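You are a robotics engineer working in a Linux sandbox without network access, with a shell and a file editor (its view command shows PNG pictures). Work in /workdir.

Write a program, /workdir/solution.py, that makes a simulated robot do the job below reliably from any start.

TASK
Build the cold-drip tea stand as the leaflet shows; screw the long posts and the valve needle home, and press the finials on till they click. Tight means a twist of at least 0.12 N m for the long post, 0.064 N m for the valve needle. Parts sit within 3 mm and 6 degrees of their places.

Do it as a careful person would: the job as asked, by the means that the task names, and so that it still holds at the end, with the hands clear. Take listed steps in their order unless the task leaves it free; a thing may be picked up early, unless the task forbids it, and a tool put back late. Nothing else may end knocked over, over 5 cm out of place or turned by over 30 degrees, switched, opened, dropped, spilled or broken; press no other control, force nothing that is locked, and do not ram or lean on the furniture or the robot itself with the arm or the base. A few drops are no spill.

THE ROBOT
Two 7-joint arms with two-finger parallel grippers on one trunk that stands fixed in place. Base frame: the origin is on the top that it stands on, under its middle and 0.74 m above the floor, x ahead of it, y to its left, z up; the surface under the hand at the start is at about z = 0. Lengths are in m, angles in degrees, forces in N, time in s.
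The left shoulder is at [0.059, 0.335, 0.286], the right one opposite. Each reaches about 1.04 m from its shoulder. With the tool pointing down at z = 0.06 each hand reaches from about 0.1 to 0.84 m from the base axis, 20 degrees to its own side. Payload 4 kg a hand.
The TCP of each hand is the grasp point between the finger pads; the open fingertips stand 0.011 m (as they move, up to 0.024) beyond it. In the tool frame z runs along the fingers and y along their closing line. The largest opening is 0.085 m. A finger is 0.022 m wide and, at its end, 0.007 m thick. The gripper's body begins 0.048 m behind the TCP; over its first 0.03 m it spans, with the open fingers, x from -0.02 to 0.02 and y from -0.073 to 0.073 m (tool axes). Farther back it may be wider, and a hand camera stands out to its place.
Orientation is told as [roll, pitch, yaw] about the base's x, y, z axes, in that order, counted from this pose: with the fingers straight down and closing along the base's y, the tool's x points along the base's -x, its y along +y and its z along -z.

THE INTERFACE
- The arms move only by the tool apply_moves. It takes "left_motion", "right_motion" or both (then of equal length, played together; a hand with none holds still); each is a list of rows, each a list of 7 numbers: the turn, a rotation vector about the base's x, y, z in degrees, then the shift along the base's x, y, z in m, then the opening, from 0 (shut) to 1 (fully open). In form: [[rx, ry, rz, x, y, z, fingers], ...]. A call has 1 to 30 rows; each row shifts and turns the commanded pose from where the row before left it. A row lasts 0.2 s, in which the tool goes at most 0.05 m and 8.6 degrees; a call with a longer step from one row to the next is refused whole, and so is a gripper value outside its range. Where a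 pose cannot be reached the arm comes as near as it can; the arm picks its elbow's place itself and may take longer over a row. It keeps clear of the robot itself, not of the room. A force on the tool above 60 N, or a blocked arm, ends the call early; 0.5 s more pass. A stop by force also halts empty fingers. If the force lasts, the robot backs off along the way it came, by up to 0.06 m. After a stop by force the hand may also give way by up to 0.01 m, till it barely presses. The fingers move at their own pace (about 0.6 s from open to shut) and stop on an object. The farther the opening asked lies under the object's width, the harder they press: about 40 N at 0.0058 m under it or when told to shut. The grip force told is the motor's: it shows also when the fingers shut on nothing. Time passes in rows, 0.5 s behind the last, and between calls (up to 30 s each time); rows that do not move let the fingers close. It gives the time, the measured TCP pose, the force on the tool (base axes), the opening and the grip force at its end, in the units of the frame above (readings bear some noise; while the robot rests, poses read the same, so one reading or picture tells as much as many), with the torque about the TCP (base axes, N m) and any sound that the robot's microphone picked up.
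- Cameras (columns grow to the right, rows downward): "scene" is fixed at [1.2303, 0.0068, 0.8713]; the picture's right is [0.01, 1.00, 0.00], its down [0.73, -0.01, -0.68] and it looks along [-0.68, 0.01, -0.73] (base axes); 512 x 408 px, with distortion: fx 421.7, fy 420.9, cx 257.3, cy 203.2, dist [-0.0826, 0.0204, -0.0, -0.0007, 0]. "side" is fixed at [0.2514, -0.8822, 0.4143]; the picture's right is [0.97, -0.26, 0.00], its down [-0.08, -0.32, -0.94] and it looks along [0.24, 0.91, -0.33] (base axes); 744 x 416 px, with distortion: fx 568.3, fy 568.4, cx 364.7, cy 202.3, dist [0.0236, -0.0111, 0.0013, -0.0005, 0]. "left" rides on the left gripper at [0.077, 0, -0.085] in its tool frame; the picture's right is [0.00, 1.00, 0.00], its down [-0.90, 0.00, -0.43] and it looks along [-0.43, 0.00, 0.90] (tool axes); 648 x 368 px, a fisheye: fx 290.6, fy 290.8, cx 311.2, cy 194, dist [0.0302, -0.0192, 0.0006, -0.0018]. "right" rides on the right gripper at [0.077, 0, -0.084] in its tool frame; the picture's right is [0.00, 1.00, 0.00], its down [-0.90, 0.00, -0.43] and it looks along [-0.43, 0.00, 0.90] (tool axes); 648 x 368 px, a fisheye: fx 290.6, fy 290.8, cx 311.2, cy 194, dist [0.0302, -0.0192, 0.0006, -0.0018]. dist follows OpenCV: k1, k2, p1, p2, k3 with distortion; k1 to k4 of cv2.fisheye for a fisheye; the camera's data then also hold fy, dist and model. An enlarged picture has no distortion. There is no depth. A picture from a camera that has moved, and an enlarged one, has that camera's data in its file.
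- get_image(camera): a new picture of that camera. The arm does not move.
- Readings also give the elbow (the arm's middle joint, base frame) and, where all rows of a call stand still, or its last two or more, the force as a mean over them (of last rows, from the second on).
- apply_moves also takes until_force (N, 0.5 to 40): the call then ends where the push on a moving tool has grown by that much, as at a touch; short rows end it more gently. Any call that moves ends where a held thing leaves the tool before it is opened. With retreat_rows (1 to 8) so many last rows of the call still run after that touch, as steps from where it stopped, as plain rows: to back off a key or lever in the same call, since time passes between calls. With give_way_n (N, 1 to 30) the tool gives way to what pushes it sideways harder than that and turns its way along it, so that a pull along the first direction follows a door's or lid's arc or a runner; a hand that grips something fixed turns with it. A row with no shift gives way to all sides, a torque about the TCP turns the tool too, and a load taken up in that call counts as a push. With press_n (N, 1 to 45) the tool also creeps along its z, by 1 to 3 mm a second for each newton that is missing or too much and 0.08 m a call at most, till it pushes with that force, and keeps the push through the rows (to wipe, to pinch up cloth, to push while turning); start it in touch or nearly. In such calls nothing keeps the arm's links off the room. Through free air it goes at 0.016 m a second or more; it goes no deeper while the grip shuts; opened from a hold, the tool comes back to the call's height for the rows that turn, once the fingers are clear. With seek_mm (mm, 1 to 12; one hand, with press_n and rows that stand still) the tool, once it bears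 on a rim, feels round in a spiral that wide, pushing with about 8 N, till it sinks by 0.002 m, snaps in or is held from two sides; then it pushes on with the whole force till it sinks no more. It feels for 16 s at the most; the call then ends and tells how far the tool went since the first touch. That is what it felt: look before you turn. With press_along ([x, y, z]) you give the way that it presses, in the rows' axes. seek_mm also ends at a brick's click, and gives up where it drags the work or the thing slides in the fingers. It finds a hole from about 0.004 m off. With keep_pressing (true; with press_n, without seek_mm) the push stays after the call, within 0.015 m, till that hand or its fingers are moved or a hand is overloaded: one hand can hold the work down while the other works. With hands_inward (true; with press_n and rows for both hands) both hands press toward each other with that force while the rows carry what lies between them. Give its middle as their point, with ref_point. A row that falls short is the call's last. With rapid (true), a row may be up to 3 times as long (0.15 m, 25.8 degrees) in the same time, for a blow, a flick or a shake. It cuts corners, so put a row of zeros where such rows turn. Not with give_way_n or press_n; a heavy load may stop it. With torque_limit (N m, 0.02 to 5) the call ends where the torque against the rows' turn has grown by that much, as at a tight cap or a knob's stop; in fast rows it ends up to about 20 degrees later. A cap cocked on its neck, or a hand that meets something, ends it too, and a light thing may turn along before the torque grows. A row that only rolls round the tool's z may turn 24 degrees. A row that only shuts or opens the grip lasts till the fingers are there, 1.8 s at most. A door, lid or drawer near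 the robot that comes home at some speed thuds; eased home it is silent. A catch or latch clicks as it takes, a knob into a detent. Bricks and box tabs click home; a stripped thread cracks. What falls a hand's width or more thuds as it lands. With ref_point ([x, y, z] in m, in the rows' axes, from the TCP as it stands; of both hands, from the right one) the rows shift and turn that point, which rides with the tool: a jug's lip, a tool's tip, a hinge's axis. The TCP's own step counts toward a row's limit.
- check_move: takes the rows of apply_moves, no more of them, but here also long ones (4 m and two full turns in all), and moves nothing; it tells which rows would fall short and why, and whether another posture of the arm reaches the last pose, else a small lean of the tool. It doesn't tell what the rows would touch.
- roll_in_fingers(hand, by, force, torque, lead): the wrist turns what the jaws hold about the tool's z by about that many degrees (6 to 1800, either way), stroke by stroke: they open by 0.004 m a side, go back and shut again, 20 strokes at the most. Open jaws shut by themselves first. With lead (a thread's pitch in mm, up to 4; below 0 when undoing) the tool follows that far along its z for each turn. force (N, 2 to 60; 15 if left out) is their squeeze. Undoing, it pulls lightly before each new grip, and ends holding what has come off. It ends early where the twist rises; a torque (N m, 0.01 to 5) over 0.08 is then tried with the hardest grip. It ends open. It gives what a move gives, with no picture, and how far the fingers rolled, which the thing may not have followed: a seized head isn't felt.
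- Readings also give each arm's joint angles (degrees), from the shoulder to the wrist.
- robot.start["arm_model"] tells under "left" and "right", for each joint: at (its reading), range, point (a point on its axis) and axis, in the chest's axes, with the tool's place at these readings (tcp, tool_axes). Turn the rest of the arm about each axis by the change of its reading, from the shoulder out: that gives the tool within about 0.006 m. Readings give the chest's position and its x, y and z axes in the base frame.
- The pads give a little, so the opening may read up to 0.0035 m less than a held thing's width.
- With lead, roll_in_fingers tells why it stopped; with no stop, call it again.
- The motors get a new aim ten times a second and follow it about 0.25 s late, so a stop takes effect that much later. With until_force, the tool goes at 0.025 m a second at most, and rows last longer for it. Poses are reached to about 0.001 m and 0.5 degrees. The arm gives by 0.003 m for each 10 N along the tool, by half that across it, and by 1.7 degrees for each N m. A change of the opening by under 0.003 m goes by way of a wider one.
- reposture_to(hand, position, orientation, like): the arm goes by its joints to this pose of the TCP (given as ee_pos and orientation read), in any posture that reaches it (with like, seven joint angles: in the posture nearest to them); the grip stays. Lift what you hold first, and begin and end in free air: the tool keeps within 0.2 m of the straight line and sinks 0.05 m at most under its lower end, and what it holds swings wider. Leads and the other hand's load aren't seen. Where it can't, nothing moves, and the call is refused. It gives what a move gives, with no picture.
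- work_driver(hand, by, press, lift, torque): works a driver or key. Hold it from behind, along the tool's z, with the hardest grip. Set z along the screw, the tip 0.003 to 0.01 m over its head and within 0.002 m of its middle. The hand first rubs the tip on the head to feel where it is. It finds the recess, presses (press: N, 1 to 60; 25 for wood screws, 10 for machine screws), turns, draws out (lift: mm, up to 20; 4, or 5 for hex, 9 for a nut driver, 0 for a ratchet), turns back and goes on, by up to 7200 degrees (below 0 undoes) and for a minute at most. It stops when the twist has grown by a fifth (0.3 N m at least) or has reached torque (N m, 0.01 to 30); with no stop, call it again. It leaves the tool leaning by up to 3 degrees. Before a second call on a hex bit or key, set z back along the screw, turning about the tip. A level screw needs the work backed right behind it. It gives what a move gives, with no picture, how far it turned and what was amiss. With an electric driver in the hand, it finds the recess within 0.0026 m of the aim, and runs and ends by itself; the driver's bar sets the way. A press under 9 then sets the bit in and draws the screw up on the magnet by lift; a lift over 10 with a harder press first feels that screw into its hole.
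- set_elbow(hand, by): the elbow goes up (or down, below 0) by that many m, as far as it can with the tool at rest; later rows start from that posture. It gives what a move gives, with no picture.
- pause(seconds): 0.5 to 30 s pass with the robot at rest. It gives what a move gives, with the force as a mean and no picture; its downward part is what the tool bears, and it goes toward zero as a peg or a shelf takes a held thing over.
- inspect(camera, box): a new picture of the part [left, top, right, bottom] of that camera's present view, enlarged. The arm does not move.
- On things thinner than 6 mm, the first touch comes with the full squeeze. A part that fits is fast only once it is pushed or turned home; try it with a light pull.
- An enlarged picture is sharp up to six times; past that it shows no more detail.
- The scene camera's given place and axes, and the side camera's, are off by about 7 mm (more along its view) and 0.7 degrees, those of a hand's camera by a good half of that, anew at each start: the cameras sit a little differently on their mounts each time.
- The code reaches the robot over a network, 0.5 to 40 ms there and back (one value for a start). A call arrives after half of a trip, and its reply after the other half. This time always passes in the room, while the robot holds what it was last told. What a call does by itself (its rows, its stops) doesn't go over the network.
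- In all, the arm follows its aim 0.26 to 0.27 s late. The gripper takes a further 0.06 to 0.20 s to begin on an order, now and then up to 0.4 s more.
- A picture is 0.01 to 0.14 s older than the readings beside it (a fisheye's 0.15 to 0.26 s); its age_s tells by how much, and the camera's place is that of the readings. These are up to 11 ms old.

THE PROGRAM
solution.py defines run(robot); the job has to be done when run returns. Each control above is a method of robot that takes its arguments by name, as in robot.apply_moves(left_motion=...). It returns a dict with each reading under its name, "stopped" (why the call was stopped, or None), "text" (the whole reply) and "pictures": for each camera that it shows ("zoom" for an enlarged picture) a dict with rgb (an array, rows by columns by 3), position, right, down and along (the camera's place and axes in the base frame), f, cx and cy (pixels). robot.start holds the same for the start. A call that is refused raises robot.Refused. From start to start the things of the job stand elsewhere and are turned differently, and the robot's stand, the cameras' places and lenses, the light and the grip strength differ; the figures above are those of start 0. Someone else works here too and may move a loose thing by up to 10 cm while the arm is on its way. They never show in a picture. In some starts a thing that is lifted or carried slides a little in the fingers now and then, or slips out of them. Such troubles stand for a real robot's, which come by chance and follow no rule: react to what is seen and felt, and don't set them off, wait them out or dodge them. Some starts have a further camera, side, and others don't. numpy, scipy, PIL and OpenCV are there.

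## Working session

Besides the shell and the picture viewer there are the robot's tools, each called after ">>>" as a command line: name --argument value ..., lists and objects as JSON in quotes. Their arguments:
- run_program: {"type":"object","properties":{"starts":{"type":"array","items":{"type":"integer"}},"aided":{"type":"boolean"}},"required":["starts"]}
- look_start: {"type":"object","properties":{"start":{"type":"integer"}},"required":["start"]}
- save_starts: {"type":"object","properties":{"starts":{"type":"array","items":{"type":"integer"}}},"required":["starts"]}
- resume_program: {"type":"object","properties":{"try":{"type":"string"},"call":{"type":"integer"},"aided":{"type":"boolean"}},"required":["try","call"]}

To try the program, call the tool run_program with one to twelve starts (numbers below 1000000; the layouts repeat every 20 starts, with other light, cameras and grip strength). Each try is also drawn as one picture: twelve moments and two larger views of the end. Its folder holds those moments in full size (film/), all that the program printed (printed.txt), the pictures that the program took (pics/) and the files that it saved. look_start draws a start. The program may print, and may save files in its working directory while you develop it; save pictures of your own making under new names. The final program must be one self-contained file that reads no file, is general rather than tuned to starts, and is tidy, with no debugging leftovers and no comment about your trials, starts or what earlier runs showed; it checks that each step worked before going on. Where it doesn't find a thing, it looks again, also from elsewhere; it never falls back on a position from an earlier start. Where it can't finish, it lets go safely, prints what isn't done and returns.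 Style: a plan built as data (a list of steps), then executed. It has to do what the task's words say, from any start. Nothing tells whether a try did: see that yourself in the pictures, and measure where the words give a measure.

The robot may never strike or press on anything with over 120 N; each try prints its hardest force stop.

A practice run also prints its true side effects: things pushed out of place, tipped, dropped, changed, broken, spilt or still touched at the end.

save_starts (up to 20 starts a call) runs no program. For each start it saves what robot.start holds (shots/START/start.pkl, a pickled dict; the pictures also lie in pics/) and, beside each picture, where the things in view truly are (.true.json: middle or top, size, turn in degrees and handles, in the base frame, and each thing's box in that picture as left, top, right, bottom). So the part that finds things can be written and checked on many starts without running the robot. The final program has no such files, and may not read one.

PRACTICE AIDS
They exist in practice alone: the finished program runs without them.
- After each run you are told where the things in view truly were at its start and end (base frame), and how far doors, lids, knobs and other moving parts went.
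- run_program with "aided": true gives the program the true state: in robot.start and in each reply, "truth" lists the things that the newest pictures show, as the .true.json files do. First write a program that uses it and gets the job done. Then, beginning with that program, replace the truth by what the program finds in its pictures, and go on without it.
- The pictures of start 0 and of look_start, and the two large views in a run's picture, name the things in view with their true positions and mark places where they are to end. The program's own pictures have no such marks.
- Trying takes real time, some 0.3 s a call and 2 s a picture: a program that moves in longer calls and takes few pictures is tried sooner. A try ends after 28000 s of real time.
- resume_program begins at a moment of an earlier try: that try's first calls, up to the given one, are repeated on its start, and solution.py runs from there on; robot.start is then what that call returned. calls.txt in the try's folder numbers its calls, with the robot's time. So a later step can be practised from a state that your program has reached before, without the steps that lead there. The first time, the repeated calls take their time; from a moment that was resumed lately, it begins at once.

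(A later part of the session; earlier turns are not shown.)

```bash
cd /workdir && cat src/m5_arm.py src/m6_ways.py
```

```text
# ---------------------------------------------------------------- arms

FELL_SHORT = "it fell short"


class Kinematics:
    """One arm's joints, to foresee how it follows a path of its tool."""

    UPPER_ARM, FOREARM, HAND = 0.42, 0.315, 0.3095
    EASY_RANGE = np.radians([(-165, 165), (-20, 115), (-110, 110), (6, 141), (-120, 120), (12, 114), (-163, 163)])

    def __init__(self, start, hand):
        model = start["arm_model"][hand]
        chest = pose(np.array(start["chest axes"]).T, start["chest position"])
        self.zero = np.radians(model["at"])
        self.points = apply(chest, model["point"])
        self.shoulder = self.points[1]
        self.axes = unit(np.array(model["axis"]) @ chest[:3, :3].T)
        self.tool = chest @ pose(Rotation.from_matrix(np.array(model["tool_axes"]).T).as_matrix(), model["tcp"])
        self.twists = np.zeros((7, 4, 4))
        self.twists[:, :3, :3] = np.cross(np.eye(3), self.axes[:, None])
        self.twists[:, :3, 3] = np.cross(self.points, self.axes)
        self.squares = self.twists @ self.twists

    def forward(self, joints):
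        """The tool's pose, and a point on and the direction of each joint's axis."""
        q = (joints - self.zero)[:, None, None]
        links = np.eye(4) + np.sin(q) * self.twists + (1 - np.cos(q)) * self.squares
        for k in range(1, 7):
            links[k] = links[k - 1] @ links[k]
        points = np.einsum("kij,kj->ki", links[:, :3, :3], self.points) + links[:, :3, 3]
        return links[6] @ self.tool, points, np.einsum("kij,kj->ki", links[:, :3, :3], self.axes)

    def step(self, joints, goal):
        """The least change of the joints towards goal, and how far off the tool was."""
        tool, points, axes = self.forward(joints)
        spin = goal[:3, :3] @ tool[:3, :3].T
        error = np.r_[goal[:3, 3] - tool[:3, 3], 0.15 * (spin - spin.T)[[2, 0, 1], [1, 2, 0]]]
        slopes = np.c_[np.cross(axes, tool[:3, 3] - points), 0.3 * axes].T
        return slopes.T @ np.linalg.solve(slopes @ slopes.T + 1e-4 * np.eye(6), error), np.linalg.norm(error)

    def trace(self, joints, path):
        """The joints at each pose of the path, or None if the arm would not get through."""
        low = np.minimum(self.EASY_RANGE[:, 0], joints - 0.02)
        high = np.maximum(self.EASY_RANGE[:, 1], joints + 0.02)
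        postures = []
        for goal in path:
            for _ in range(4):
                change, error = self.step(joints, goal)
                joints = joints + change
                if error < 0.01:
                    break
            if error > 0.01 or np.any(joints < low) or np.any(joints > high):
                return None
            postures.append(joints)
        return postures

    def bones(self, joints):
        """Points along the arm's middle line, from the upper arm to the back of the hand."""
        tool, points, _ = self.forward(joints)
        chain = [points[2], points[3], points[4], points[5], apply(tool, [0, 0, -0.2])]
        return np.concatenate([np.linspace(a, b, 4)[1:] for a, b in itertools.pairwise(chain)])

    def strain(self, tool):
        """How hard it is for the arm to hold its tool so; infinite where it cannot."""
        to_wrist = tool[:3, 3] - self.HAND * tool[:3, 2] - self.shoulder
        span = np.linalg.norm(to_wrist)
        if not 0.26 < span < 0.727:
            return np.inf
        out = to_wrist / span
        along = (self.UPPER_ARM ** 2 - self.FOREARM ** 2 + span ** 2) / (2 * span)
        elbow = along * out + np.sqrt(self.UPPER_ARM ** 2 - along ** 2) * unit(UP - out[2] * out)
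        forearm, way = unit(to_wrist - elbow), tool[:3, 2]
        bend = angle(forearm, way)
        roll = angle(way - forearm * (way @ forearm), forearm * (elbow @ forearm) - elbow)
        if not 14 < bend < 114 or roll > 115:
            return np.inf
        return span + 25 * max(span - 0.68, 0.3 - span, 0) + max(bend - 104, 28 - bend, 0) / 8 + max(roll - 60, 0) / 40


class Arm:
    """One arm with its hand and camera; aim is the pose that it was last told, tool the one it measures."""

    HOME_JOINTS = np.radians([-17, 16, 0, 72, 0, 92, 0])

    def __init__(self, robot, hand):
        self.robot, self.hand = robot, hand
        self.side = 1 if hand == "left" else -1
        self.model, self.camera, self.lens = Kinematics(robot.start, hand), Camera(), robot.start["pictures"][hand]
        self.read(robot.start)
        self.aim, self.opening = self.tool, WIDEST
        self.lens_pose = inverse(self.tool) @ camera_pose(self.lens)
        self.load = self.held = None
        self.home = self.model.forward(self.HOME_JOINTS)[0]

    def read(self, reply):
        def reading(name):
            return reply[f"{self.hand}_{name}"]

        axes = Rotation.from_euler("xyz", reading("orientation"), degrees=True).as_matrix()
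        self.tool = pose(axes, reading("ee_pos")) @ DOWN
        self.joints = np.radians(reading("joint angles"))
        self.width, self.force = reading("grip_width"), np.array(reading("force"))
        self.reply = reply
        self.snaps = getattr(self, "snaps", 0) + ("snap" in str(reply.get("heard")))

    def cloud(self):
        return tool_cloud(self.width, self.load.shape, self.held) if self.load else tool_cloud(self.opening)

    def is_home(self):
        return distance(self.aim, self.home) < MM

    def motion(self, path):
        """The rows for a path, as the argument of apply_moves or check_move."""
        opening = min(self.opening / WIDEST, 1)
        return {f"{self.hand}_motion": [np.r_[turn_between(a, b), b[:3, 3] - a[:3, 3], opening].tolist()
                                        for a, b in itertools.pairwise([self.aim, *path])]}

    def can_follow(self, path):
        """Asks the robot whether it reaches every pose of the path."""
        every = len(path) // 29 + 1
        return "fall short" not in self.robot.check_move(**self.motion([*path[every - 1:-1:every], path[-1]]))["text"]

    def follow(self, path, **options):
        """Moves through the poses, one a row; returns why the robot stopped early, or None."""
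        for first in range(0, len(path), 30):
            piece = path[first:first + 30]
            self.read(self.robot.apply_moves(**self.motion(piece), **options))
            stopped = self.reply["stopped"]
            astray = distance(self.tool, piece[-1]) > 0.006 or np.linalg.norm(turn_between(self.tool, piece[-1])) > 3
            self.aim = self.tool if stopped or astray or "press_n" in options else piece[-1]
            self.check_load()
            if stopped or (astray and "press_n" not in options):
                return stopped or FELL_SHORT
        return None

    def travel(self, path):
        """Follows a path through free air, and comes to rest."""
        stopped = self.follow([*path, path[-1]])
        if stopped == FELL_SHORT and distance(self.tool, path[-1]) < 0.025:
            stopped = self.follow(glide(self.aim, path[-1], 0.01))
        if stopped:
            raise Trouble(f"the {self.hand} arm did not get through ({stopped})")

    def creep(self, *goals, force=4.0, step=0.005):
        """Goes slowly through the goals till it feels a push; returns whether it did."""
        path = [p for a, b in itertools.pairwise([self.aim, *goals]) for p in glide(a, b, step)]
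        return bool(self.follow(path, until_force=force))

    def press(self, force, rows=5, **options):
        """Pushes straight down with that force."""
        return self.follow([self.aim] * rows, press_n=force, press_along=[0, 0, -1], **options)

    def set_opening(self, width):
        self.opening = width
        self.follow([self.aim] * 2)

    def let_go(self, width):
        self.load = None
        self.set_opening(width)

    def check_load(self):
        """Notices when the fingers have shut on nothing."""
        if self.load and self.width < GRIPS[self.load.name][0] * MM - 0.007:
            self.load.score, self.load = 0.0, None
            raise Trouble("it slipped out of the fingers")

    def screw(self, degrees, twist, pitch):
        """Turns what is between the fingers; returns how far, and whether the twist was reached."""
        self.load = None
        self.read(self.robot.roll_in_fingers(hand=self.hand, by=degrees, torque=twist, lead=pitch))
        self.aim, self.opening = self.tool, self.width
        return self.reply["fingers rolled"], "rose to the torque" in (self.reply["stopped"] or "")

    def unwind(self):
        """At home, brings the elbow and the wrist back to the middle of their ranges."""
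        if np.abs(self.joints - self.HOME_JOINTS).max() > np.radians(20):
            angles = Rotation.from_matrix((self.home @ DOWN)[:3, :3]).as_euler("xyz", degrees=True)
            self.read(self.robot.reposture_to(hand=self.hand, position=self.home[:3, 3].tolist(),
                                              orientation=angles.tolist(), like=np.degrees(self.HOME_JOINTS).tolist()))
            self.aim = self.home

    def look(self, point, radius):
        """An enlarged picture of what lies within radius of the point."""
        seen = apply(inverse(self.tool @ self.lens_pose), point)
        focal, size = self.lens["f"], np.array(self.lens["rgb"].shape[1::-1])
        half = np.clip(focal * np.arctan(radius / np.linalg.norm(seen)), 60, 200)
        centre = unit(seen[:2]) * np.radians(angle(seen, UP)) * focal + [self.lens["cx"], self.lens["cy"]]
        centre = np.clip(centre, [half, 30], size - [half, 30])
        extent = np.minimum(half, np.minimum(centre, size - centre))
        reply = self.robot.inspect(camera=self.hand, box=np.r_[centre - extent, centre + extent].tolist())
        return View(reply["pictures"]["zoom"], self.camera, self.tool, self.width)


# ---------------------------------------------------------------- ways and grasps

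STANDOFF = 0.065
CRUISE = 0.15


def cheapest(options, *surcharges):
    """Yields the options, given as (cost, option), by rising cost; surcharges are worked out only as needed."""
    heap = sorted((cost, k, 0, option) for k, (cost, option) in enumerate(options) if cost < np.inf)
    while heap:
        cost, k, stage, option = heapq.heappop(heap)
        if stage == len(surcharges):
            yield cost, option
            continue
        cost += surcharges[stage](option)
        if cost < np.inf:
            heapq.heappush(heap, (cost, k, stage + 1, option))


def column(foot, height, step=0.02):
    """Poses from height above foot down to it."""
    return [moved(foot, UP * z) for z in np.linspace(height, 0, int(height / step) + 2)]


def ways(start, goal, cruise):
    """Paths from start to goal that rise, cross over and come down, the plainest first."""
    a, b = start[:3, 3], goal[:3, 3]
    swing = unit(np.cross(start[:3, 2], goal[:3, 2])) * np.radians(angle(start[:3, 2], goal[:3, 2]))
    twist = heading(inverse(nudged(start, np.r_[0, 0, 0, swing])) @ goal)
    across, near = unit(np.cross(UP, b - a)), np.linalg.norm((b - a)[:2]) < 0.08
    levels = [0.0] * int(near) + [cruise] + [z for z in (0.24, 0.3, 0.36, 0.42, 0.48) if z > cruise + 0.02] + [0.0]
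    bends = [(0, 1, 0), (0.35, 1, 0), (0, 0.65, 0), (0.35, 0.65, 0), (0.3, 0.7, 0.15), (0.3, 0.7, -0.15)]
    for level, (first, last, aside), spin in itertools.product(levels, bends, (twist, twist - 360 * np.sign(twist))):
        vias = [(np.maximum(a + s * (b - a), [-np.inf, -np.inf, level]) + aside * across, s) for s in (first, last)]
        path, degrees = [], abs(spin) + np.degrees(np.linalg.norm(swing))
        for (p, s), (q, t) in itertools.pairwise([(a, 0), *vias, (b, 1)]):
            count = int(np.ceil(max(np.linalg.norm(q - p) / 0.04, degrees * (t - s) / 8) - 1e-6))
            for share in np.linspace(0, 1, count + 1)[bool(not path):] if count else ():
                done = s + share * (t - s)
                path.append(nudged(start @ turn("z", spin * done), np.r_[p + share * (q - p) - a, swing * done]))
        yield spin, path or [goal]


class Room:
    """The things that an arm has to keep clear of."""

    FAR = 0.02

    def __init__(self, things):
        self.things = things
        corners = [apply(thing.pose, thing.shape.hull) for thing in things]
        self.low = np.array([c.min(0) - t.margin for c, t in zip(corners, things)]) - 1.5 * self.FAR
        self.high = np.array([c.max(0) + t.margin for c, t in zip(corners, things)]) + 1.5 * self.FAR

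    def gaps(self, points, radii, extra=0.0):
        """For each thing near the balls: how much room is left between them and it."""
        points, radii = points.reshape(-1, 3), np.broadcast_to(radii, points.shape[:-1]).ravel()
        low, high = self.low - extra, self.high + extra
        for k in np.flatnonzero(np.all((low < points.max(0)) & (high > points.min(0)), 1)):
            thing, near = self.things[k], np.flatnonzero(points[:, 2] < high[k, 2])
            near = near[np.all((points[near] > low[k]) & (points[near] < high[k]), 1)]
            if len(near):
                yield np.min(thing.shape.gap(apply(inverse(thing.pose), points[near])) - radii[near]) - thing.margin

    def clearance(self, poses, cloud):
        return list(self.gaps(np.array([apply(p, cloud[:, :3]) for p in poses]), cloud[:, 3]))

    def crowding(self, poses, cloud):
        """A cost that grows as the cloud, at these poses, comes near to things; infinite if it meets one."""
        gaps = np.array(self.clearance(poses, cloud))
        return np.inf if np.any(gaps < 0) else np.sum(np.maximum(1 - gaps / 0.015, 0) ** 2)

    def route(self, model, joints, start, goal, cloud, then=(), accept=None):
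        """A free path to goal from which the arm can go on through the poses then, and its last joints."""
        cruise = CRUISE - min(np.min(cloud[:, :3] @ p[2, :3]) for p in (start, goal))
        ends = [min(self.clearance([p], cloud), default=self.FAR) - 2 * MM for p in (start, goal)]
        stuck = {}
        for spin, path in ways(start, goal, cruise):
            if stuck.get(spin, 0) > 7:
                continue
            postures = model.trace(joints, [*path, *then])
            if postures is None:
                stuck[spin] = stuck.get(spin, 0) + 1
            elif self.passes(model, [start, *path], postures, cloud, ends) and (not accept or accept([*path, *then])):
                return path, postures[-1]
        return None

    def passes(self, model, path, postures, cloud, ends):
        """Whether hand and arm keep a safe gap all along; near the ends the gap there is enough."""
        points = np.array([apply(p, cloud[:, :3]) for p in path])
        points = np.concatenate([points, (points[1:] + points[:-1]) / 2])
        safe = 0.015
        for end, gap in zip((points[0], points[len(path) - 1]), ends):
            safe = np.minimum(safe, gap + 0.2 * np.linalg.norm(points - end, axis=2))
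        bones = np.array([model.bones(joints) for joints in postures[::2] + postures[-1:]])
        return (all(gap > 0 for gap in self.gaps(points, cloud[:, 3] + safe))
                and all(gap > 0 for gap in self.gaps(bones, 0.055, extra=0.04)))


@dataclass
class Grasp:
    """A way to take a part: its pose (spun to suit), its pose in the tool's frame, and the fingers' opening."""
    place: np.ndarray
    held: np.ndarray
    opening: float
    tilt: float

    @property
    def tool(self):
        return self.place @ inverse(self.held)


def pad_places(part, tilt, up):
    """For a hand that leans by tilt from the part's axis: its axes, the places of its TCP that hold, and how well.

    up is the direction in the part's frame that points up as it is put down.
    """
    width, low, high, lowest = np.array(GRIPS[part.name]) * MM
    tip, axes = fingertip(width), (turn("y", tilt) @ DOWN)[:3, :3]
    tcp = np.insert(cells((-0.012, low - 0.02), (0.0121, high + 0.03), 0.0005).reshape(-1, 2)[::3], 1, 0, 1)
    tcp -= (tip - 0.008) * axes[:, 2]
    on_pad = (UP * np.linspace(low, high, 24)[:, None] - tcp[:, None]) @ axes
    touching = (np.abs(on_pad[..., 0]) < PAD_HALF_WIDTH - 2 * MM) & (np.abs(on_pad[..., 2] - tip + 0.016) < 0.016)
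    contact, share = touching.mean(1) * (high - low), touching / (touching.sum(1, keepdims=True) + 1e-6)
    floor = lowest if up[2] > 0.9 else np.min(part.shape.hull @ up) + 2 * MM
    fits = ((contact > min(4 * MM, 0.6 * (high - low)))
            & (np.min(part.shape.hull @ axes[:, 2]) - tcp @ axes[:, 2] > -PALM)
            & (tcp @ up + np.min(finger_ends(width) @ axes.T @ up) > floor))
    merit = (np.minimum(contact / min(0.028, high - low), 1)
             - np.sum(share * (25 * np.abs(on_pad[..., 0]) + 0.3 * (on_pad[..., 2] > tip - 3 * MM)), 1))
    return pose(axes), tcp[fits], merit[fits]


def grasps(part, tilts, up, table):
    """Yields (cost, Grasp) for hands that lean by the tilts from the part's axis, from all sides."""
    width, low, high, _ = np.array(GRIPS[part.name]) * MM
    spins = range(0, 360, 180 if part.name == "shelf" else 15)
    ends = (1, -1) if high - low > 0.05 and part.tilt > 30 else (1,)
    for tilt in tilts:
        axes, tcp, merit = pad_places(part, tilt, up)
        for spin, spare in itertools.product(spins, (0.018, 0.01)):
            place, opening = part.pose @ turn("z", spin), min(width + spare, WIDEST)
            tool = place @ axes
            lean = angle(tool[:3, 2], -UP)
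            if lean > 58 or not len(tcp):
                continue
            tips = np.concatenate([finger_ends(width), finger_ends(opening)]) @ tool[:3, :3].T
            tips = apply(place, tcp)[:, None] + tips
            clear = np.all(tips[..., 2] > MAT_TOP * (table.inset(tips[..., :2]) > -3 * MM) + 1.5 * MM, 1)
            for end in ends if clear.any() else ():
                best = np.where(clear, merit + end * tcp[:, 2], -np.inf).argmax()
                cost = (lean + abs(tilt)) / 35 + 2 * (1 - merit[best]) + 2 * abs(tool[2, 1])
                yield (cost + 0.7 * (spare < 0.015) + 0.5 * (end < 0),
                       Grasp(place, inverse(moved(axes, tcp[best])), opening, tilt))


def viewpoints(arm, target, reach, azimuth):
    """Yields (cost, tool pose) from which the hand's camera sees the target from about that far and that side."""
    outward = unit((target - arm.model.shoulder) * [1, 1, 0])
    for lean, spin, extra in itertools.product((0, 15, -15, 30, 45), (0, 25, -25, 50, -50), (0, 0.06, 0.15)):
        axes = turn(np.cross(outward, UP), lean) @ turn("z", azimuth + spin) @ DOWN
        tool = shift(*target) @ axes @ shift(-0.04, 0, 0.085 - reach - extra)
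        yield abs(lean) / 20 + abs(spin) / 30 + extra * 12 + arm.model.strain(tool), tool
```

```bash
cd /workdir && cat src/m7_cell.py
```

```text
# ---------------------------------------------------------------- the work place

SURE = 0.38
SEARCH_ORDER = ("plinth", "shelf", "dripper", "spreader", "needle", "coaster", "long post", "beaker", "lid",
                "short post", "strainer", "tank", "finial")


class Bench:
    """What is known of the work place, and how the arms get about in it and look at it."""

    def __init__(self, robot):
        self.arms = [Arm(robot, hand) for hand in HANDS]
        self.table = self.leaflet = None
        self.loose, self.built = [], []
        self.fixtures = [Thing("mast", np.eye(4)),
                         *(Thing("pillar", shift(*arm.model.shoulder[:2])) for arm in self.arms)]

    def things(self):
        """All that stands on the table."""
        carried = [arm.load for arm in self.arms]
        return [t for t in (self.leaflet, *self.loose, *self.built, *self.fixtures) if t and t not in carried]

    def room(self, arm, without=None, others_home=True):
        """What the arm has to keep clear of."""
        things = [t for t in self.things() if t is not without] + (self.table.things if self.table else [])
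        for other in self.arms:
            if other is not arm:
                joints = other.HOME_JOINTS if others_home else other.joints
                hand = apply(other.model.forward(joints)[0], thinned(hand_cloud(85)[:, :3], 0.07))
                things += [Thing("joint", shift(*p), margin=0.01) for p in (*other.model.bones(joints), *hand)]
        return Room(things)

    def move(self, arm, goal, then=()):
        """Takes the arm to goal by a free way, if there is one from which it can go on through the poses then."""
        route = self.room(arm, others_home=False).route(arm.model, arm.joints, arm.aim, goal, arm.cloud(), then,
                                                        arm.can_follow)
        if route:
            arm.travel(route[0])
        return bool(route)

    def park(self, arm):
        """Takes the arm home, where it is clear of the work."""
        goals = [arm.home @ turn("z", spin) for spin in (0, 90, -90, 180)]
        if not arm.is_home() and not any(self.move(arm, goal) for goal in goals):
            arm.creep(moved(arm.aim, UP * 0.05))
            if not any(self.move(arm, goal) for goal in goals):
                raise Trouble(f"the {arm.hand} arm finds no way home")
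        arm.unwind()

    def make_way_for(self, arm):
        for other in self.arms:
            if other is not arm:
                self.park(other)

    def view(self, arm, target, radius, reach, azimuth):
        """A picture of the target from about that far and that side, or None if the arm cannot get there."""
        self.make_way_for(arm)
        room, cloud = self.room(arm), arm.cloud() + [0, 0, 0, 0.015]
        options = cheapest(viewpoints(arm, target, reach, azimuth), lambda tool: room.crowding([tool], cloud))
        for _, tool in itertools.islice(options, 12):
            if self.move(arm, tool):
                return arm.look(target, radius)
        return None

    def overview(self, round_):
        """Pictures of the whole work area, taken from other places in each round."""
        views = []
        for arm in self.arms:
            if arm.opening < WIDEST:
                arm.set_opening(WIDEST)
            azimuth, y = ((180, 0.18), (20, 0.12), (100, 0.26))[round_ % 3]
            views += [self.view(arm, np.array([x, y * arm.side, 0]), 1.0, 0.445, azimuth * arm.side)
                      for x in (0.2, 0.46, 0.72)]
        return [view for view in views if view]

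    def get_bearings(self):
        """Finds the mat, the leaflet and the plinth, calibrates both hands' cameras on it, and finds the parts."""
        for arm in self.arms:
            arm.travel(glide(arm.aim, moved(arm.aim, UP * max(0.37 - arm.aim[2, 3], 0))))
        views = []
        for round_ in range(3):
            views += self.overview(round_)
            for arm in self.arms:
                arm.camera.mat_colour = mat_colour([view for view in views if view.camera is arm.camera])
            self.table, self.leaflet = Table(views), find_leaflet(views)
            place, score = self.search(views, *WORK_AREA, step=0.006).find("plinth", reach=0.02)
            if self.leaflet and score > 0.15 and all(self.calibrate_on(arm, place) for arm in self.arms):
                break
        else:
            raise Trouble("the plinth or the leaflet is not to be seen")
        self.table, self.leaflet = Table(views), find_leaflet(views) or self.leaflet
        self.take_stock([step.part for step in PLAN], views)
        for thing in self.loose:
            if thing.name == "needle" and thing.tilt < 15:
                self.fixtures.append(Thing("holder", standing(thing.pose[:3, 3])))

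    def calibrate_on(self, arm, plinth):
        """Learns how the arm's camera sits on its mount, from views of the plinth."""
        first = heading(arm.home @ DOWN)
        views = [self.view(arm, plinth[:3, 3], 0.14, reach, first + spin)
                 for reach, spin in ((0.4, -90), (0.29, 0), (0.31, 90))]
        views = [view for view in views if view]
        for view in views[:1]:
            plinth = best_shift(SHAPES["plinth"], [view], plinth, np.eye(3), 0.02)
        return len(views) > 1 and calibrate(arm.camera, views, plinth)[1] > 0.45

    def search(self, views, low, high, step=0.004, known=()):
        """A search of that region, which leaves out the leaflet, the stand and the known things."""
        search = Search(views, self.table, low, high, step, [(t.shape, t.pose) for t in self.built])
        for thing in (self.leaflet, *self.built, *known):
            if thing:
                search.claim(thing.shape, thing.pose)
        return search

    def take_stock(self, names, views=()):
        """Finds all loose parts anew, looking from more and more places till the first of the names is seen."""
        views = list(views) or self.overview(0)
        for round_ in range(1, 4):
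            search, found = self.search(views, *WORK_AREA), []
            for name in sorted(names, key=SEARCH_ORDER.index):
                place, score = search.find(name)
                if score > 0.5 * SURE:
                    found.append(Thing(name, place, score=score))
                    search.claim(SHAPES[name], place)
            self.loose = found
            sure = [thing.name for thing in found if thing.score > SURE]
            if len(sure) == len(names) or (round_ > 1 and names[0] in sure) or round_ == 3:
                return
            views += self.overview(round_)

    def screens(self, thing):
        """The things that may hide some of this one."""
        return [(t.shape, t.pose) for t in self.things()
                if t is not thing and t.name in GRIPS and np.linalg.norm(t.middle - thing.middle) < 0.2]

    def study(self, arm, part):
        """Looks at a part closely from three sides to tell how it lies; returns whether it is there."""
        first = heading(arm.aim @ DOWN)
        views = [self.view(arm, part.middle, part.shape.reach + 0.04, 0.2, first + spin) for spin in (0, 70, 140)]
        others = [thing for thing in self.loose if thing is not part and thing.score > SURE]
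        search = self.search([v for v in views if v], part.middle[:2] - 0.04, part.middle[:2] + 0.04, 0.002, others)
        place, part.score = search.find(part.name, count=12, reach=0.008)
        if part.score > SURE:
            part.pose, part.studied = place, True
        return part.score > SURE

    def confirm(self, arm, part):
        """Measures a part's place from just above it; returns whether it is there."""
        view, screens = arm.look(part.middle, part.shape.reach + 0.02), self.screens(part)
        give = 0 if part.tilt < 1 else 3
        place = best_shift(part.shape, [view], part.pose, np.eye(3), 0.008, screens)
        place, quality = fit_pose(part.shape, [view], place, [2, 2, 0.3, give, give, 2], screens=screens,
                                  spreads=(2, 1.5, 1, 0.6, 0.4))
        part.score = quality * np.sqrt(colour_fit(part.shape, [view], place))
        if part.score > SURE:
            part.pose = place
        return part.score > SURE

    def free_spots(self, part, lie, suits=lambda place: True):
        """Some places on the bare mat where the part could be set down with the axes lie: (cost, pose)."""
        lie = settled(part.shape, lie @ shift(*-part.shape.middle), MAT_TOP)
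        room = Room([thing for thing in self.things() if thing is not part])
        body = apply(lie, part.shape.hull)
        cloud = np.c_[body, np.full(len(body), 0.008 if part.name == "plinth" else 0.018)]
        rim = cv2.convexHull(np.float32(body[:, :2]))
        under = cells(body.min(0)[:2] - 0.004, body.max(0)[:2] + 0.004, 0.003).reshape(-1, 2)
        under = at_height(under[[cv2.pointPolygonTest(rim, tuple(p), True) > -0.004 for p in under]], MAT_TOP + MM)

        def blocked(place):
            points = apply(place, under)
            own = part.shape.gap(apply(inverse(part.pose), points)) < 0.012
            return np.inf if not np.all(self.table.is_bare(points[:, :2]) | own) or not suits(place @ lie) else 0

        spots = cells(*WORK_AREA, 0.015).reshape(-1, 2)
        spots = spots[self.table.inset(spots) > 0.02]
        yaws = (0,) if lie[2, 2] > 0.9 and part.name not in ("plinth", "shelf") else range(0, 180, 15)
        options = [(8 * np.linalg.norm(spot - [0.42, 0.0]), standing([*spot, 0], yaw)) for spot in spots for yaw in yaws]
        found = []
        for cost, place in cheapest(options, blocked, lambda place: 2 * room.crowding([place], cloud)):
            if all(distance(place, other) > 0.04 or angle(place[:3, 0], other[:3, 0]) > 25 for _, other in found):
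                found.append((cost, place))
                if len(found) == 6:
                    break
        return [(cost, place @ lie) for cost, place in found]
```

```bash
cd /workdir && cat src/m8_build.py
```

```text
# ---------------------------------------------------------------- building

@dataclass(frozen=True)
class Step:
    """One part and how it is fitted; lengths are in mm, from the middle of the plinth's foot."""
    part: str
    on: str = None  # the part that gives it its place
    x: float = 0  # where its foot ends: along the plinth
    z: float = 0  # and above it
    rise: float = 20  # how far above that it is clear of the stand
    depth: float = 0  # how far it slides on or in
    thread: float = 0  # how far it is then screwed in, at 1 mm a turn
    twist: float = 0  # the twist (N m) at which it is tight
    click: bool = False

    @property
    def seat(self):
        return shift(self.x * MM, 0, self.z * MM)


SIDES = (POST_X, -POST_X)
PLAN = [
    Step("plinth"),
    *(Step("long post", "plinth", x, 16, rise=25, depth=7, thread=4, twist=0.2) for x in SIDES),
    Step("coaster", "plinth", 0, 16, rise=20, depth=3),
    Step("beaker", "coaster", 0, 28, rise=18),
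    Step("shelf", "long post", 0, 116, rise=34, depth=20),
    Step("dripper", "shelf", 0, 102, rise=46, depth=24),
    Step("strainer", "dripper", 0, 116, rise=50, depth=36),
    Step("spreader", "strainer", 0, 155, rise=22, depth=6),
    *(Step("short post", "long post", x, 126, rise=25, depth=10) for x in SIDES),
    Step("shelf", "short post", 0, 196, rise=32, depth=17),
    *(Step("finial", "short post", x, 206, rise=22, depth=7, click=True) for x in SIDES),
    Step("tank", "shelf", 0, 197, rise=42, depth=9),
    Step("needle", "tank", 0, 208, rise=78, depth=8, thread=4, twist=0.1),
    Step("lid", "tank", 0, 266, rise=46, depth=6),
]
FRAME = ("plinth", "long post", "shelf", "short post")

UPRIGHT_TILTS = (0, 10, -10, 20, -20, 30, -30)
STEEP_TILTS = (40, -40, 50, -50, 60, -60, 70, -70)
LYING_TILTS = (50, -50, 70, -70, 90, -90, 110, -110, 135, -135)
ATTEMPTS = 5


def hovers(tool, rise):
    """Poses above a seat, (cost, pose); those aside from it let the camera see past the held part."""
    back = -unit(tool[:3, 0] * [1, 1, 0])
    return [(cost, moved(tool, UP * rise + back * aside)) for cost, aside in ((0, 0.04), (0.5, 0.02), (1.2, 0))]


def upright(place, position):
    """The pose at that position, turned the least so that its z is vertical."""
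    lean = unit(np.cross(place[:3, 2], UP)) * np.radians(angle(place[:3, 2], UP))
    return nudged(place, np.r_[position - place[:3, 3], lean])


def spun(targets, name):
    """The targets, (cost, pose), in all turns about the vertical that make no difference to the part."""
    return [(cost, tipped(SHAPES[name], place, "z", spin)) for cost, place in targets
            for spin in range(0, 360, 15 if place[2, 2] > 0.9 and name != "shelf" and name != "plinth" else 180)]


class Builder(Bench):
    """Fetches the parts and fits them."""

    def __init__(self, robot):
        super().__init__(robot)
        self.done = []

    def wanted(self):
        return [step.part for step in PLAN[len(self.done):]]

    def placings(self, arm, room, part, held, targets, rise):
        """Yields (cost, (tool pose, hover pose)) with which the arm could put the part on one of the targets."""
        width = GRIPS[part.name][0] * MM
        hands = np.concatenate([tool_cloud(width), tool_cloud(width + 0.012)])
        loaded = tool_cloud(width, part.shape, held) + [0, 0, 0, 3 * MM]
        tools = [(cost, place @ inverse(held)) for cost, place in targets]
        options = [(cost + extra + arm.model.strain(tool) + arm.model.strain(hover), (tool, hover))
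                   for cost, tool in tools for extra, hover in hovers(tool, rise)]
        return cheapest(options, lambda o: room.crowding([o[0], moved(o[0], UP * rise / 2)], hands),
                        lambda o: room.crowding([moved(o[0], UP * rise), o[1]], loaded))

    def way_to_place(self, arm, room, joints, start, part, held, targets, rise, accept=None):
        """The way on which the arm can carry the part from start to above a target, and the tool's pose there."""
        cloud = tool_cloud(GRIPS[part.name][0] * MM, part.shape, held)
        best = itertools.islice(self.placings(arm, room, part, held, targets, rise), 24)
        best = sorted(best, key=lambda b: b[0] + np.linalg.norm(turn_between(start, b[1][0])) / 300)
        for _, (tool, hover) in best[:10]:
            route = room.route(arm.model, joints, start, hover, cloud, column(tool, rise), accept)
            if route:
                return route[0], tool
        return None

    def choose_grasp(self, parts, tilts, targets, rise):
        """The best (arm, part, grasp) for taking one of the parts to one of the targets, or None."""
        rooms = {(arm, part): self.room(arm, without=part) for arm in self.arms for part in parts}
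        options, placing_costs = [], {}
        for part in parts if targets else ():
            for cost, grasp in grasps(part, tilts, targets[0][1][2, :3], self.table):
                options += [(cost + arm.model.strain(grasp.tool) + arm.model.strain(moved(grasp.tool, UP * STANDOFF))
                             + np.linalg.norm(turn_between(arm.aim, grasp.tool)) / 300 + 0.3 * arm.is_home(),
                             (arm, part, grasp))
                            for arm in self.arms]

        def picking(option):
            arm, part, grasp = option
            cloud, poses = tool_cloud(grasp.opening), column(grasp.tool, STANDOFF)
            if min(part.shape.gap(apply(inverse(part.pose) @ p, cloud[:, :3])).min() for p in poses) < 0:
                return np.inf
            return rooms[arm, part].crowding(poses, cloud)

        def placing(option):
            arm, part, grasp = option
            key = (arm, grasp.tilt, *np.round(grasp.held[:3, 3] / 0.002))
            if key not in placing_costs:
                best = self.placings(arm, rooms[arm, part], part, grasp.held, targets, rise)
                placing_costs[key] = next(best, (np.inf,))[0]
            return placing_costs[key]

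        for _, (arm, part, grasp) in itertools.islice(cheapest(options, placing, picking), 24):
            above, down = moved(grasp.tool, UP * STANDOFF), column(grasp.tool, STANDOFF)
            route = self.room(arm).route(arm.model, arm.joints, arm.aim, above, tool_cloud(grasp.opening),
                                         down + down[::-1])
            if route and self.way_to_place(arm, rooms[arm, part], route[1], above, part, grasp.held, targets, rise):
                return arm, part, grasp
        return None

    def pick(self, arm, part, grasp):
        """Takes the part and lifts it; returns False where a closer look calls for another grasp."""
        self.make_way_for(arm)
        arm.opening = grasp.opening
        if not self.move(arm, moved(grasp.tool, UP * STANDOFF), column(grasp.tool, STANDOFF)):
            raise Trouble("there is no way to it")
        before = part.pose
        if not self.confirm(arm, part):
            if not self.study(arm, part):
                raise Trouble("it is not where it was")
            return False
        tool = part.pose @ inverse(before) @ grasp.tool
        if self.room(arm, without=part).crowding(column(tool, STANDOFF), tool_cloud(grasp.opening)) == np.inf:
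            return False
        arm.aim = arm.tool
        if arm.creep(moved(tool, UP * 0.04), tool) and arm.tool[2, 3] > tool[2, 3] + 2.5 * MM:
            self.feel_obstacle(arm)
            arm.travel(glide(arm.aim, moved(tool, UP * STANDOFF), 0.01))
            raise Trouble("the fingers met something on the way down")
        arm.set_opening(0.0)
        if abs(arm.width - GRIPS[part.name][0] * MM + MM) > 4 * MM:
            arm.set_opening(grasp.opening)
            arm.travel(glide(arm.aim, moved(tool, UP * STANDOFF), 0.01))
            part.score = 0.0
            raise Trouble("the fingers did not close on it")
        arm.load, arm.held = part, inverse(arm.tool) @ part.pose @ inverse(before) @ grasp.place
        arm.held[1, 3] = -(arm.held[:3, :3] @ UP)[1] * np.mean(GRIPS[part.name][1:3]) * MM
        self.leave_fixture(part)
        arm.travel(glide(arm.aim, moved(tool, UP * 0.015), 0.004) + column(tool, STANDOFF)[-2::-1])
        return True

    def feel_obstacle(self, arm):
        """Notes something unseen under the fingertips."""
        for side in (-1, 1):
            tip = apply(arm.tool, [0, side * (arm.width / 2 + 4 * MM), fingertip(arm.width)])
            self.fixtures.append(Thing("peg", shift(*tip) @ shift(z=-0.012), margin=0.0))

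    def leave_fixture(self, part):
        """Notes the rails or the peg that a part was lifted from."""
        if part.name == "shelf" and part.pose[2, 3] > 1.5 * MAT_TOP:
            self.fixtures.append(Thing("rails", moved(part.pose, -UP * 0.01), part.shape, margin=0.0))
        elif part.name == "long post" and part.tilt < 10:
            self.fixtures.append(Thing("peg", part.pose))

    def carry(self, arm, targets, rise):
        """Carries the load to hover near one of the targets; returns the tool's pose for setting it there."""
        way = self.way_to_place(arm, self.room(arm), arm.joints, arm.aim, arm.load, arm.held, targets, rise,
                                arm.can_follow)
        if not way:
            raise Trouble("there is no way to its place")
        arm.travel(way[0])
        return way[1]

    def measure_load(self, arm, view):
        """Measures how the load sits in the fingers."""
        part = arm.load
        frame = pose(arm.tool[:3, :3], apply(arm.tool @ arm.held, UP * np.mean(GRIPS[part.name][1:3]) * MM))
        place, quality = fit_pose(part.shape, [view], arm.tool @ arm.held, [1.5, 1, 2, 1, 3, 0.7], frame)
        if quality < 0.35:
            raise Trouble("it is not seen in the fingers")
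        arm.held = inverse(arm.tool) @ place
        return place

    def set_down(self, arm, targets):
        """Sets the load down on one of the targets on the mat."""
        part, rise = arm.load, 0.04
        target = self.carry(arm, targets, rise) @ arm.held
        place = self.measure_load(arm, arm.look(apply(arm.tool @ arm.held, part.shape.middle), part.shape.reach + 0.02))
        tool = target @ inverse(arm.held)
        weight = max(-arm.force[2], 0)
        arm.creep(moved(tool, UP * rise), moved(tool, UP * 0.008))
        arm.creep(moved(tool, -UP * 0.008), force=weight + 3, step=0.002)
        part.pose, part.studied = settled(part.shape, moved(target, (arm.tool - tool)[:3, 3]), MAT_TOP), False
        self.release(arm, STANDOFF)

    def release(self, arm, rise):
        arm.let_go(min(arm.width + 0.012, WIDEST))
        arm.travel(glide(arm.aim, moved(arm.aim, UP * rise), 0.01))

    def candidates(self, name):
        """The loose parts of that kind, once it is known how they lie."""
        for _ in range(2):
            parts = [t for t in self.loose if t.name == name and t.score > 0.5 * SURE]
            plain = [t for t in parts if t.score > SURE and (t.studied or t.tilt < 6 and name != "finial")]
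            if plain:
                return plain
            for part in parts:
                if self.study(min(self.arms, key=lambda a: np.linalg.norm(a.model.shoulder - part.middle)), part):
                    return [part]
            self.take_stock(self.wanted())
        raise Trouble("it is not to be seen")

    def fetch(self, step):
        """Takes the step's part in a hand that can fit it, setting it down another way first where need be."""
        seats, rise = self.seats(step), step.rise * MM + step.thread * MM
        tilts = UPRIGHT_TILTS + STEEP_TILTS * (step.part == "needle")
        for _ in range(8):
            parts = self.candidates(step.part)
            choice = ((step.thread and self.choose_grasp(parts, (0,), seats, rise))
                      or self.choose_grasp(parts, tilts, seats, rise))
            if not choice:
                self.reposition(parts[0])
            elif self.pick(*choice):
                return choice[0]
        raise Trouble("no grasp suits it")

    def reposition(self, part, suits=lambda place: True):
        """Sets the part down in the middle of the mat: upright if it can be, else on its side."""
        for lie, tilts in ((np.eye(4), UPRIGHT_TILTS + STEEP_TILTS), (turn("y", 90), LYING_TILTS),
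                           (turn("y", -90), LYING_TILTS)):
            spots = spun(self.free_spots(part, lie, suits), part.name)
            choice = self.choose_grasp([part], tilts, spots, 0.04)
            if choice:
                if self.pick(*choice):
                    self.set_down(choice[0], spots)
                return
        for arm in self.arms:
            self.park(arm)
        raise Trouble("no hand can take it")

    def seats(self, step):
        return spun([(0.0, moved(self.built[0].pose @ step.seat, UP * step.thread * MM))], step.part)

    def within_reach(self, plinth):
        """Whether a hand can stand upright over each screw of a stand on this plinth."""
        tools = [plinth @ step.seat @ shift(z=SHAPES[step.part].height + 0.015) @ DOWN for step in PLAN if step.thread]
        return all(min(arm.model.strain(tool) for arm in self.arms) < 1.1 for tool in tools)

    def lay_plinth(self):
        for _ in range(4):
            plinth = self.candidates("plinth")[0]
            if self.within_reach(plinth.pose):
                self.loose.remove(plinth)
                self.built.append(Thing("plinth", plinth.pose, margin=0.0))
                return
            self.reposition(plinth, self.within_reach)
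        raise Trouble("it is out of reach")

    def fit_built(self, things, view, screens, sigma, reach=0.0):
        """Lays some of the built parts on the picture: how they have to be moved, and how well they then fit."""
        frame = self.built[0].pose
        shape = Assembly([(t.shape, inverse(frame) @ t.pose) for t in things])
        screens = screens + [(t.shape, t.pose) for t in self.built if t not in things]
        place = best_shift(shape, [view], frame, np.eye(3), reach, screens) if reach else frame
        place, quality = fit_pose(shape, [view], place, sigma, screens=screens,
                                  spreads=[s for s in (3, 2, 1.5, 1, 0.6, 0.4) if s < 1.6 * sigma[0]])
        return standing([*place[:2, 3], MAT_TOP], heading(place)) @ inverse(frame), quality

    def measure_stand(self, view, screens):
        """Brings the place of all that is built up to date."""
        frame = [t for t in self.built if t.name in FRAME]
        motion, quality = self.fit_built(frame, view, screens, [1.5, 1.5, 0.3, 0, 0, 0.4])
        if quality < 0.7:
            wider = self.fit_built(frame, view, screens, [3, 3, 0.3, 0, 0, 3], reach=0.012)
            motion, quality = wider if wider[1] > quality + 0.2 else (motion, quality)
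        if quality < 0.3:
            self.built[0].score = 0.0
            raise Trouble("the stand is not where it was")
        for thing in self.built:
            thing.pose = motion @ thing.pose

    def measure_seat(self, view, step, screens):
        """Where the step's part has to go, measured on the parts that it goes on."""
        self.measure_stand(view, screens)
        plinth = self.built[0].pose
        if step.on == "plinth":
            return plinth @ step.seat
        hosts = [(thing, done) for thing, done in zip(self.built, self.done)
                 if thing.name == step.on and (done.x == step.x or step.part == "shelf")]
        offsets = []
        for thing, done in hosts[-2 if step.part == "shelf" else -1:]:
            motion, quality = self.fit_built([thing], view, screens, [0.7, 0.7, 0.2, 0, 0, 0.2])
            offsets.append(((motion if quality > 0.35 else np.eye(4)) @ thing.pose - plinth @ done.seat)[:3, 3])
        return moved(plinth @ step.seat, np.mean(offsets, 0) * [1, 1, 0])

    def insert(self, arm, step):
        """Puts the load on its seat, or on the start of its thread, and keeps hold of it."""
        part, rise = arm.load, step.rise * MM
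        target = self.carry(arm, self.seats(step), rise) @ arm.held
        view = arm.look(target[:3, 3] + UP * (rise + part.shape.height) / 2, 0.11)
        place = self.measure_load(arm, view)
        seat = moved(self.measure_seat(view, step, [(part.shape, place)]), UP * step.thread * MM)
        if step.part == "shelf":
            target = seat @ turn("z", 180 * (seat[:3, 0] @ place[:3, 0] < 0))
        else:
            target = upright(place, seat[:3, 3])
        tool = target @ inverse(arm.held)
        arm.creep(moved(tool, UP * rise))
        arm.aim = arm.tool
        arm.creep(moved(tool, UP * (step.depth + 5) * MM))
        arm.aim = moved(arm.aim, (arm.tool - arm.aim)[:3, 3] / 2)
        arm.creep(moved(tool, -UP * 0.004), step=0.002)

        def seated():
            return arm.tool[2, 3] - tool[2, 3] < max(2 * MM, 0.3 * min(step.depth, 10) * MM)

        if not seated():
            arm.press(8)
        if not seated():
            arm.press(10, seek_mm=4)
        if not seated():
            arm.travel(glide(arm.aim, moved(tool, UP * rise), 0.005))
            raise Trouble("it does not go in")
        return target

    def screw_home(self, arm, step):
        """Turns the part till it is tight."""
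        turned = 0
        for _ in range(8):
            degrees, tight = arm.screw(1800, step.twist, 1.0)
            turned += degrees
            if tight:
                return
            if abs(arm.joints[6]) > np.radians(120):
                back = np.sign(arm.joints[6]) * (arm.model.forward(arm.joints)[2][6] @ arm.tool[:3, 2])
                arm.travel(glide(arm.aim, arm.aim @ turn("z", -90 * back)))
        raise Trouble("it does not get tight")

    def check_fit(self, arm, step, part):
        """Looks whether the part sits in its place."""
        view = arm.look(part.middle, 0.11)
        seat = self.measure_seat(view, step, [(part.shape, part.pose)])
        screens = [(t.shape, t.pose) for t in self.built]
        place, quality = fit_pose(part.shape, [view], upright(part.pose, seat[:3, 3]), [2, 2, 1, 3, 3, 1], screens=screens)
        part.pose = upright(place, [*place[:2, 3], seat[2, 3]])
        return quality > 0.35 and distance(place, seat) < 3 * MM and angle(place[:3, 2], UP) < 6

    def fit(self, step):
        arm = next((arm for arm in self.arms if arm.load), None) or self.fetch(step)
        part, arm.snaps = arm.load, 0
        part.pose = self.insert(arm, step)
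        if step.thread:
            if angle(arm.aim[:3, 2], -UP) > 6:
                self.release(arm, STANDOFF)
                arm = self.fetch(step)
                part, part.pose = arm.load, self.insert(arm, step)
            self.screw_home(arm, step)
            part.pose = moved(part.pose, -UP * step.thread * MM)
        for force in (12, 25) if step.click else ():
            if not arm.snaps:
                arm.press(force)
        self.release(arm, max(step.rise * MM, 0.04) + 0.02)
        self.move(arm, hovers(arm.aim, 0)[0][1])
        if not self.check_fit(arm, step, part):
            raise Trouble("it does not sit right")
        self.loose.remove(part)
        self.built.append(Thing(step.part, part.pose, margin=0.0))

    def carry_out(self, step):
        """Does one step, trying again where something goes wrong; returns whether it is done."""
        for _ in range(ATTEMPTS):
            try:
                if not self.table:
                    self.get_bearings()
                self.lay_plinth() if step.part == "plinth" else self.fit(step)
                self.done.append(step)
                return True
            except Trouble as trouble:
                print(f"{step.part}: {trouble}")
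        return False

    def finish(self):
        """Sets down what is still held and takes both hands clear."""
        for arm in sorted(self.arms, key=lambda arm: not arm.load):
            try:
                if arm.load:
                    self.set_down(arm, spun(self.free_spots(arm.load, np.eye(4)), arm.load.name))
                self.park(arm)
            except Trouble as trouble:
                print(trouble)


def run(robot):
    builder = Builder(robot)
    for number, step in enumerate(PLAN):
        if not builder.carry_out(step):
            print("Not done:", ", ".join(step.part for step in PLAN[number:]))
            break
    else:
        print("The stand is built.")
    builder.finish()
```

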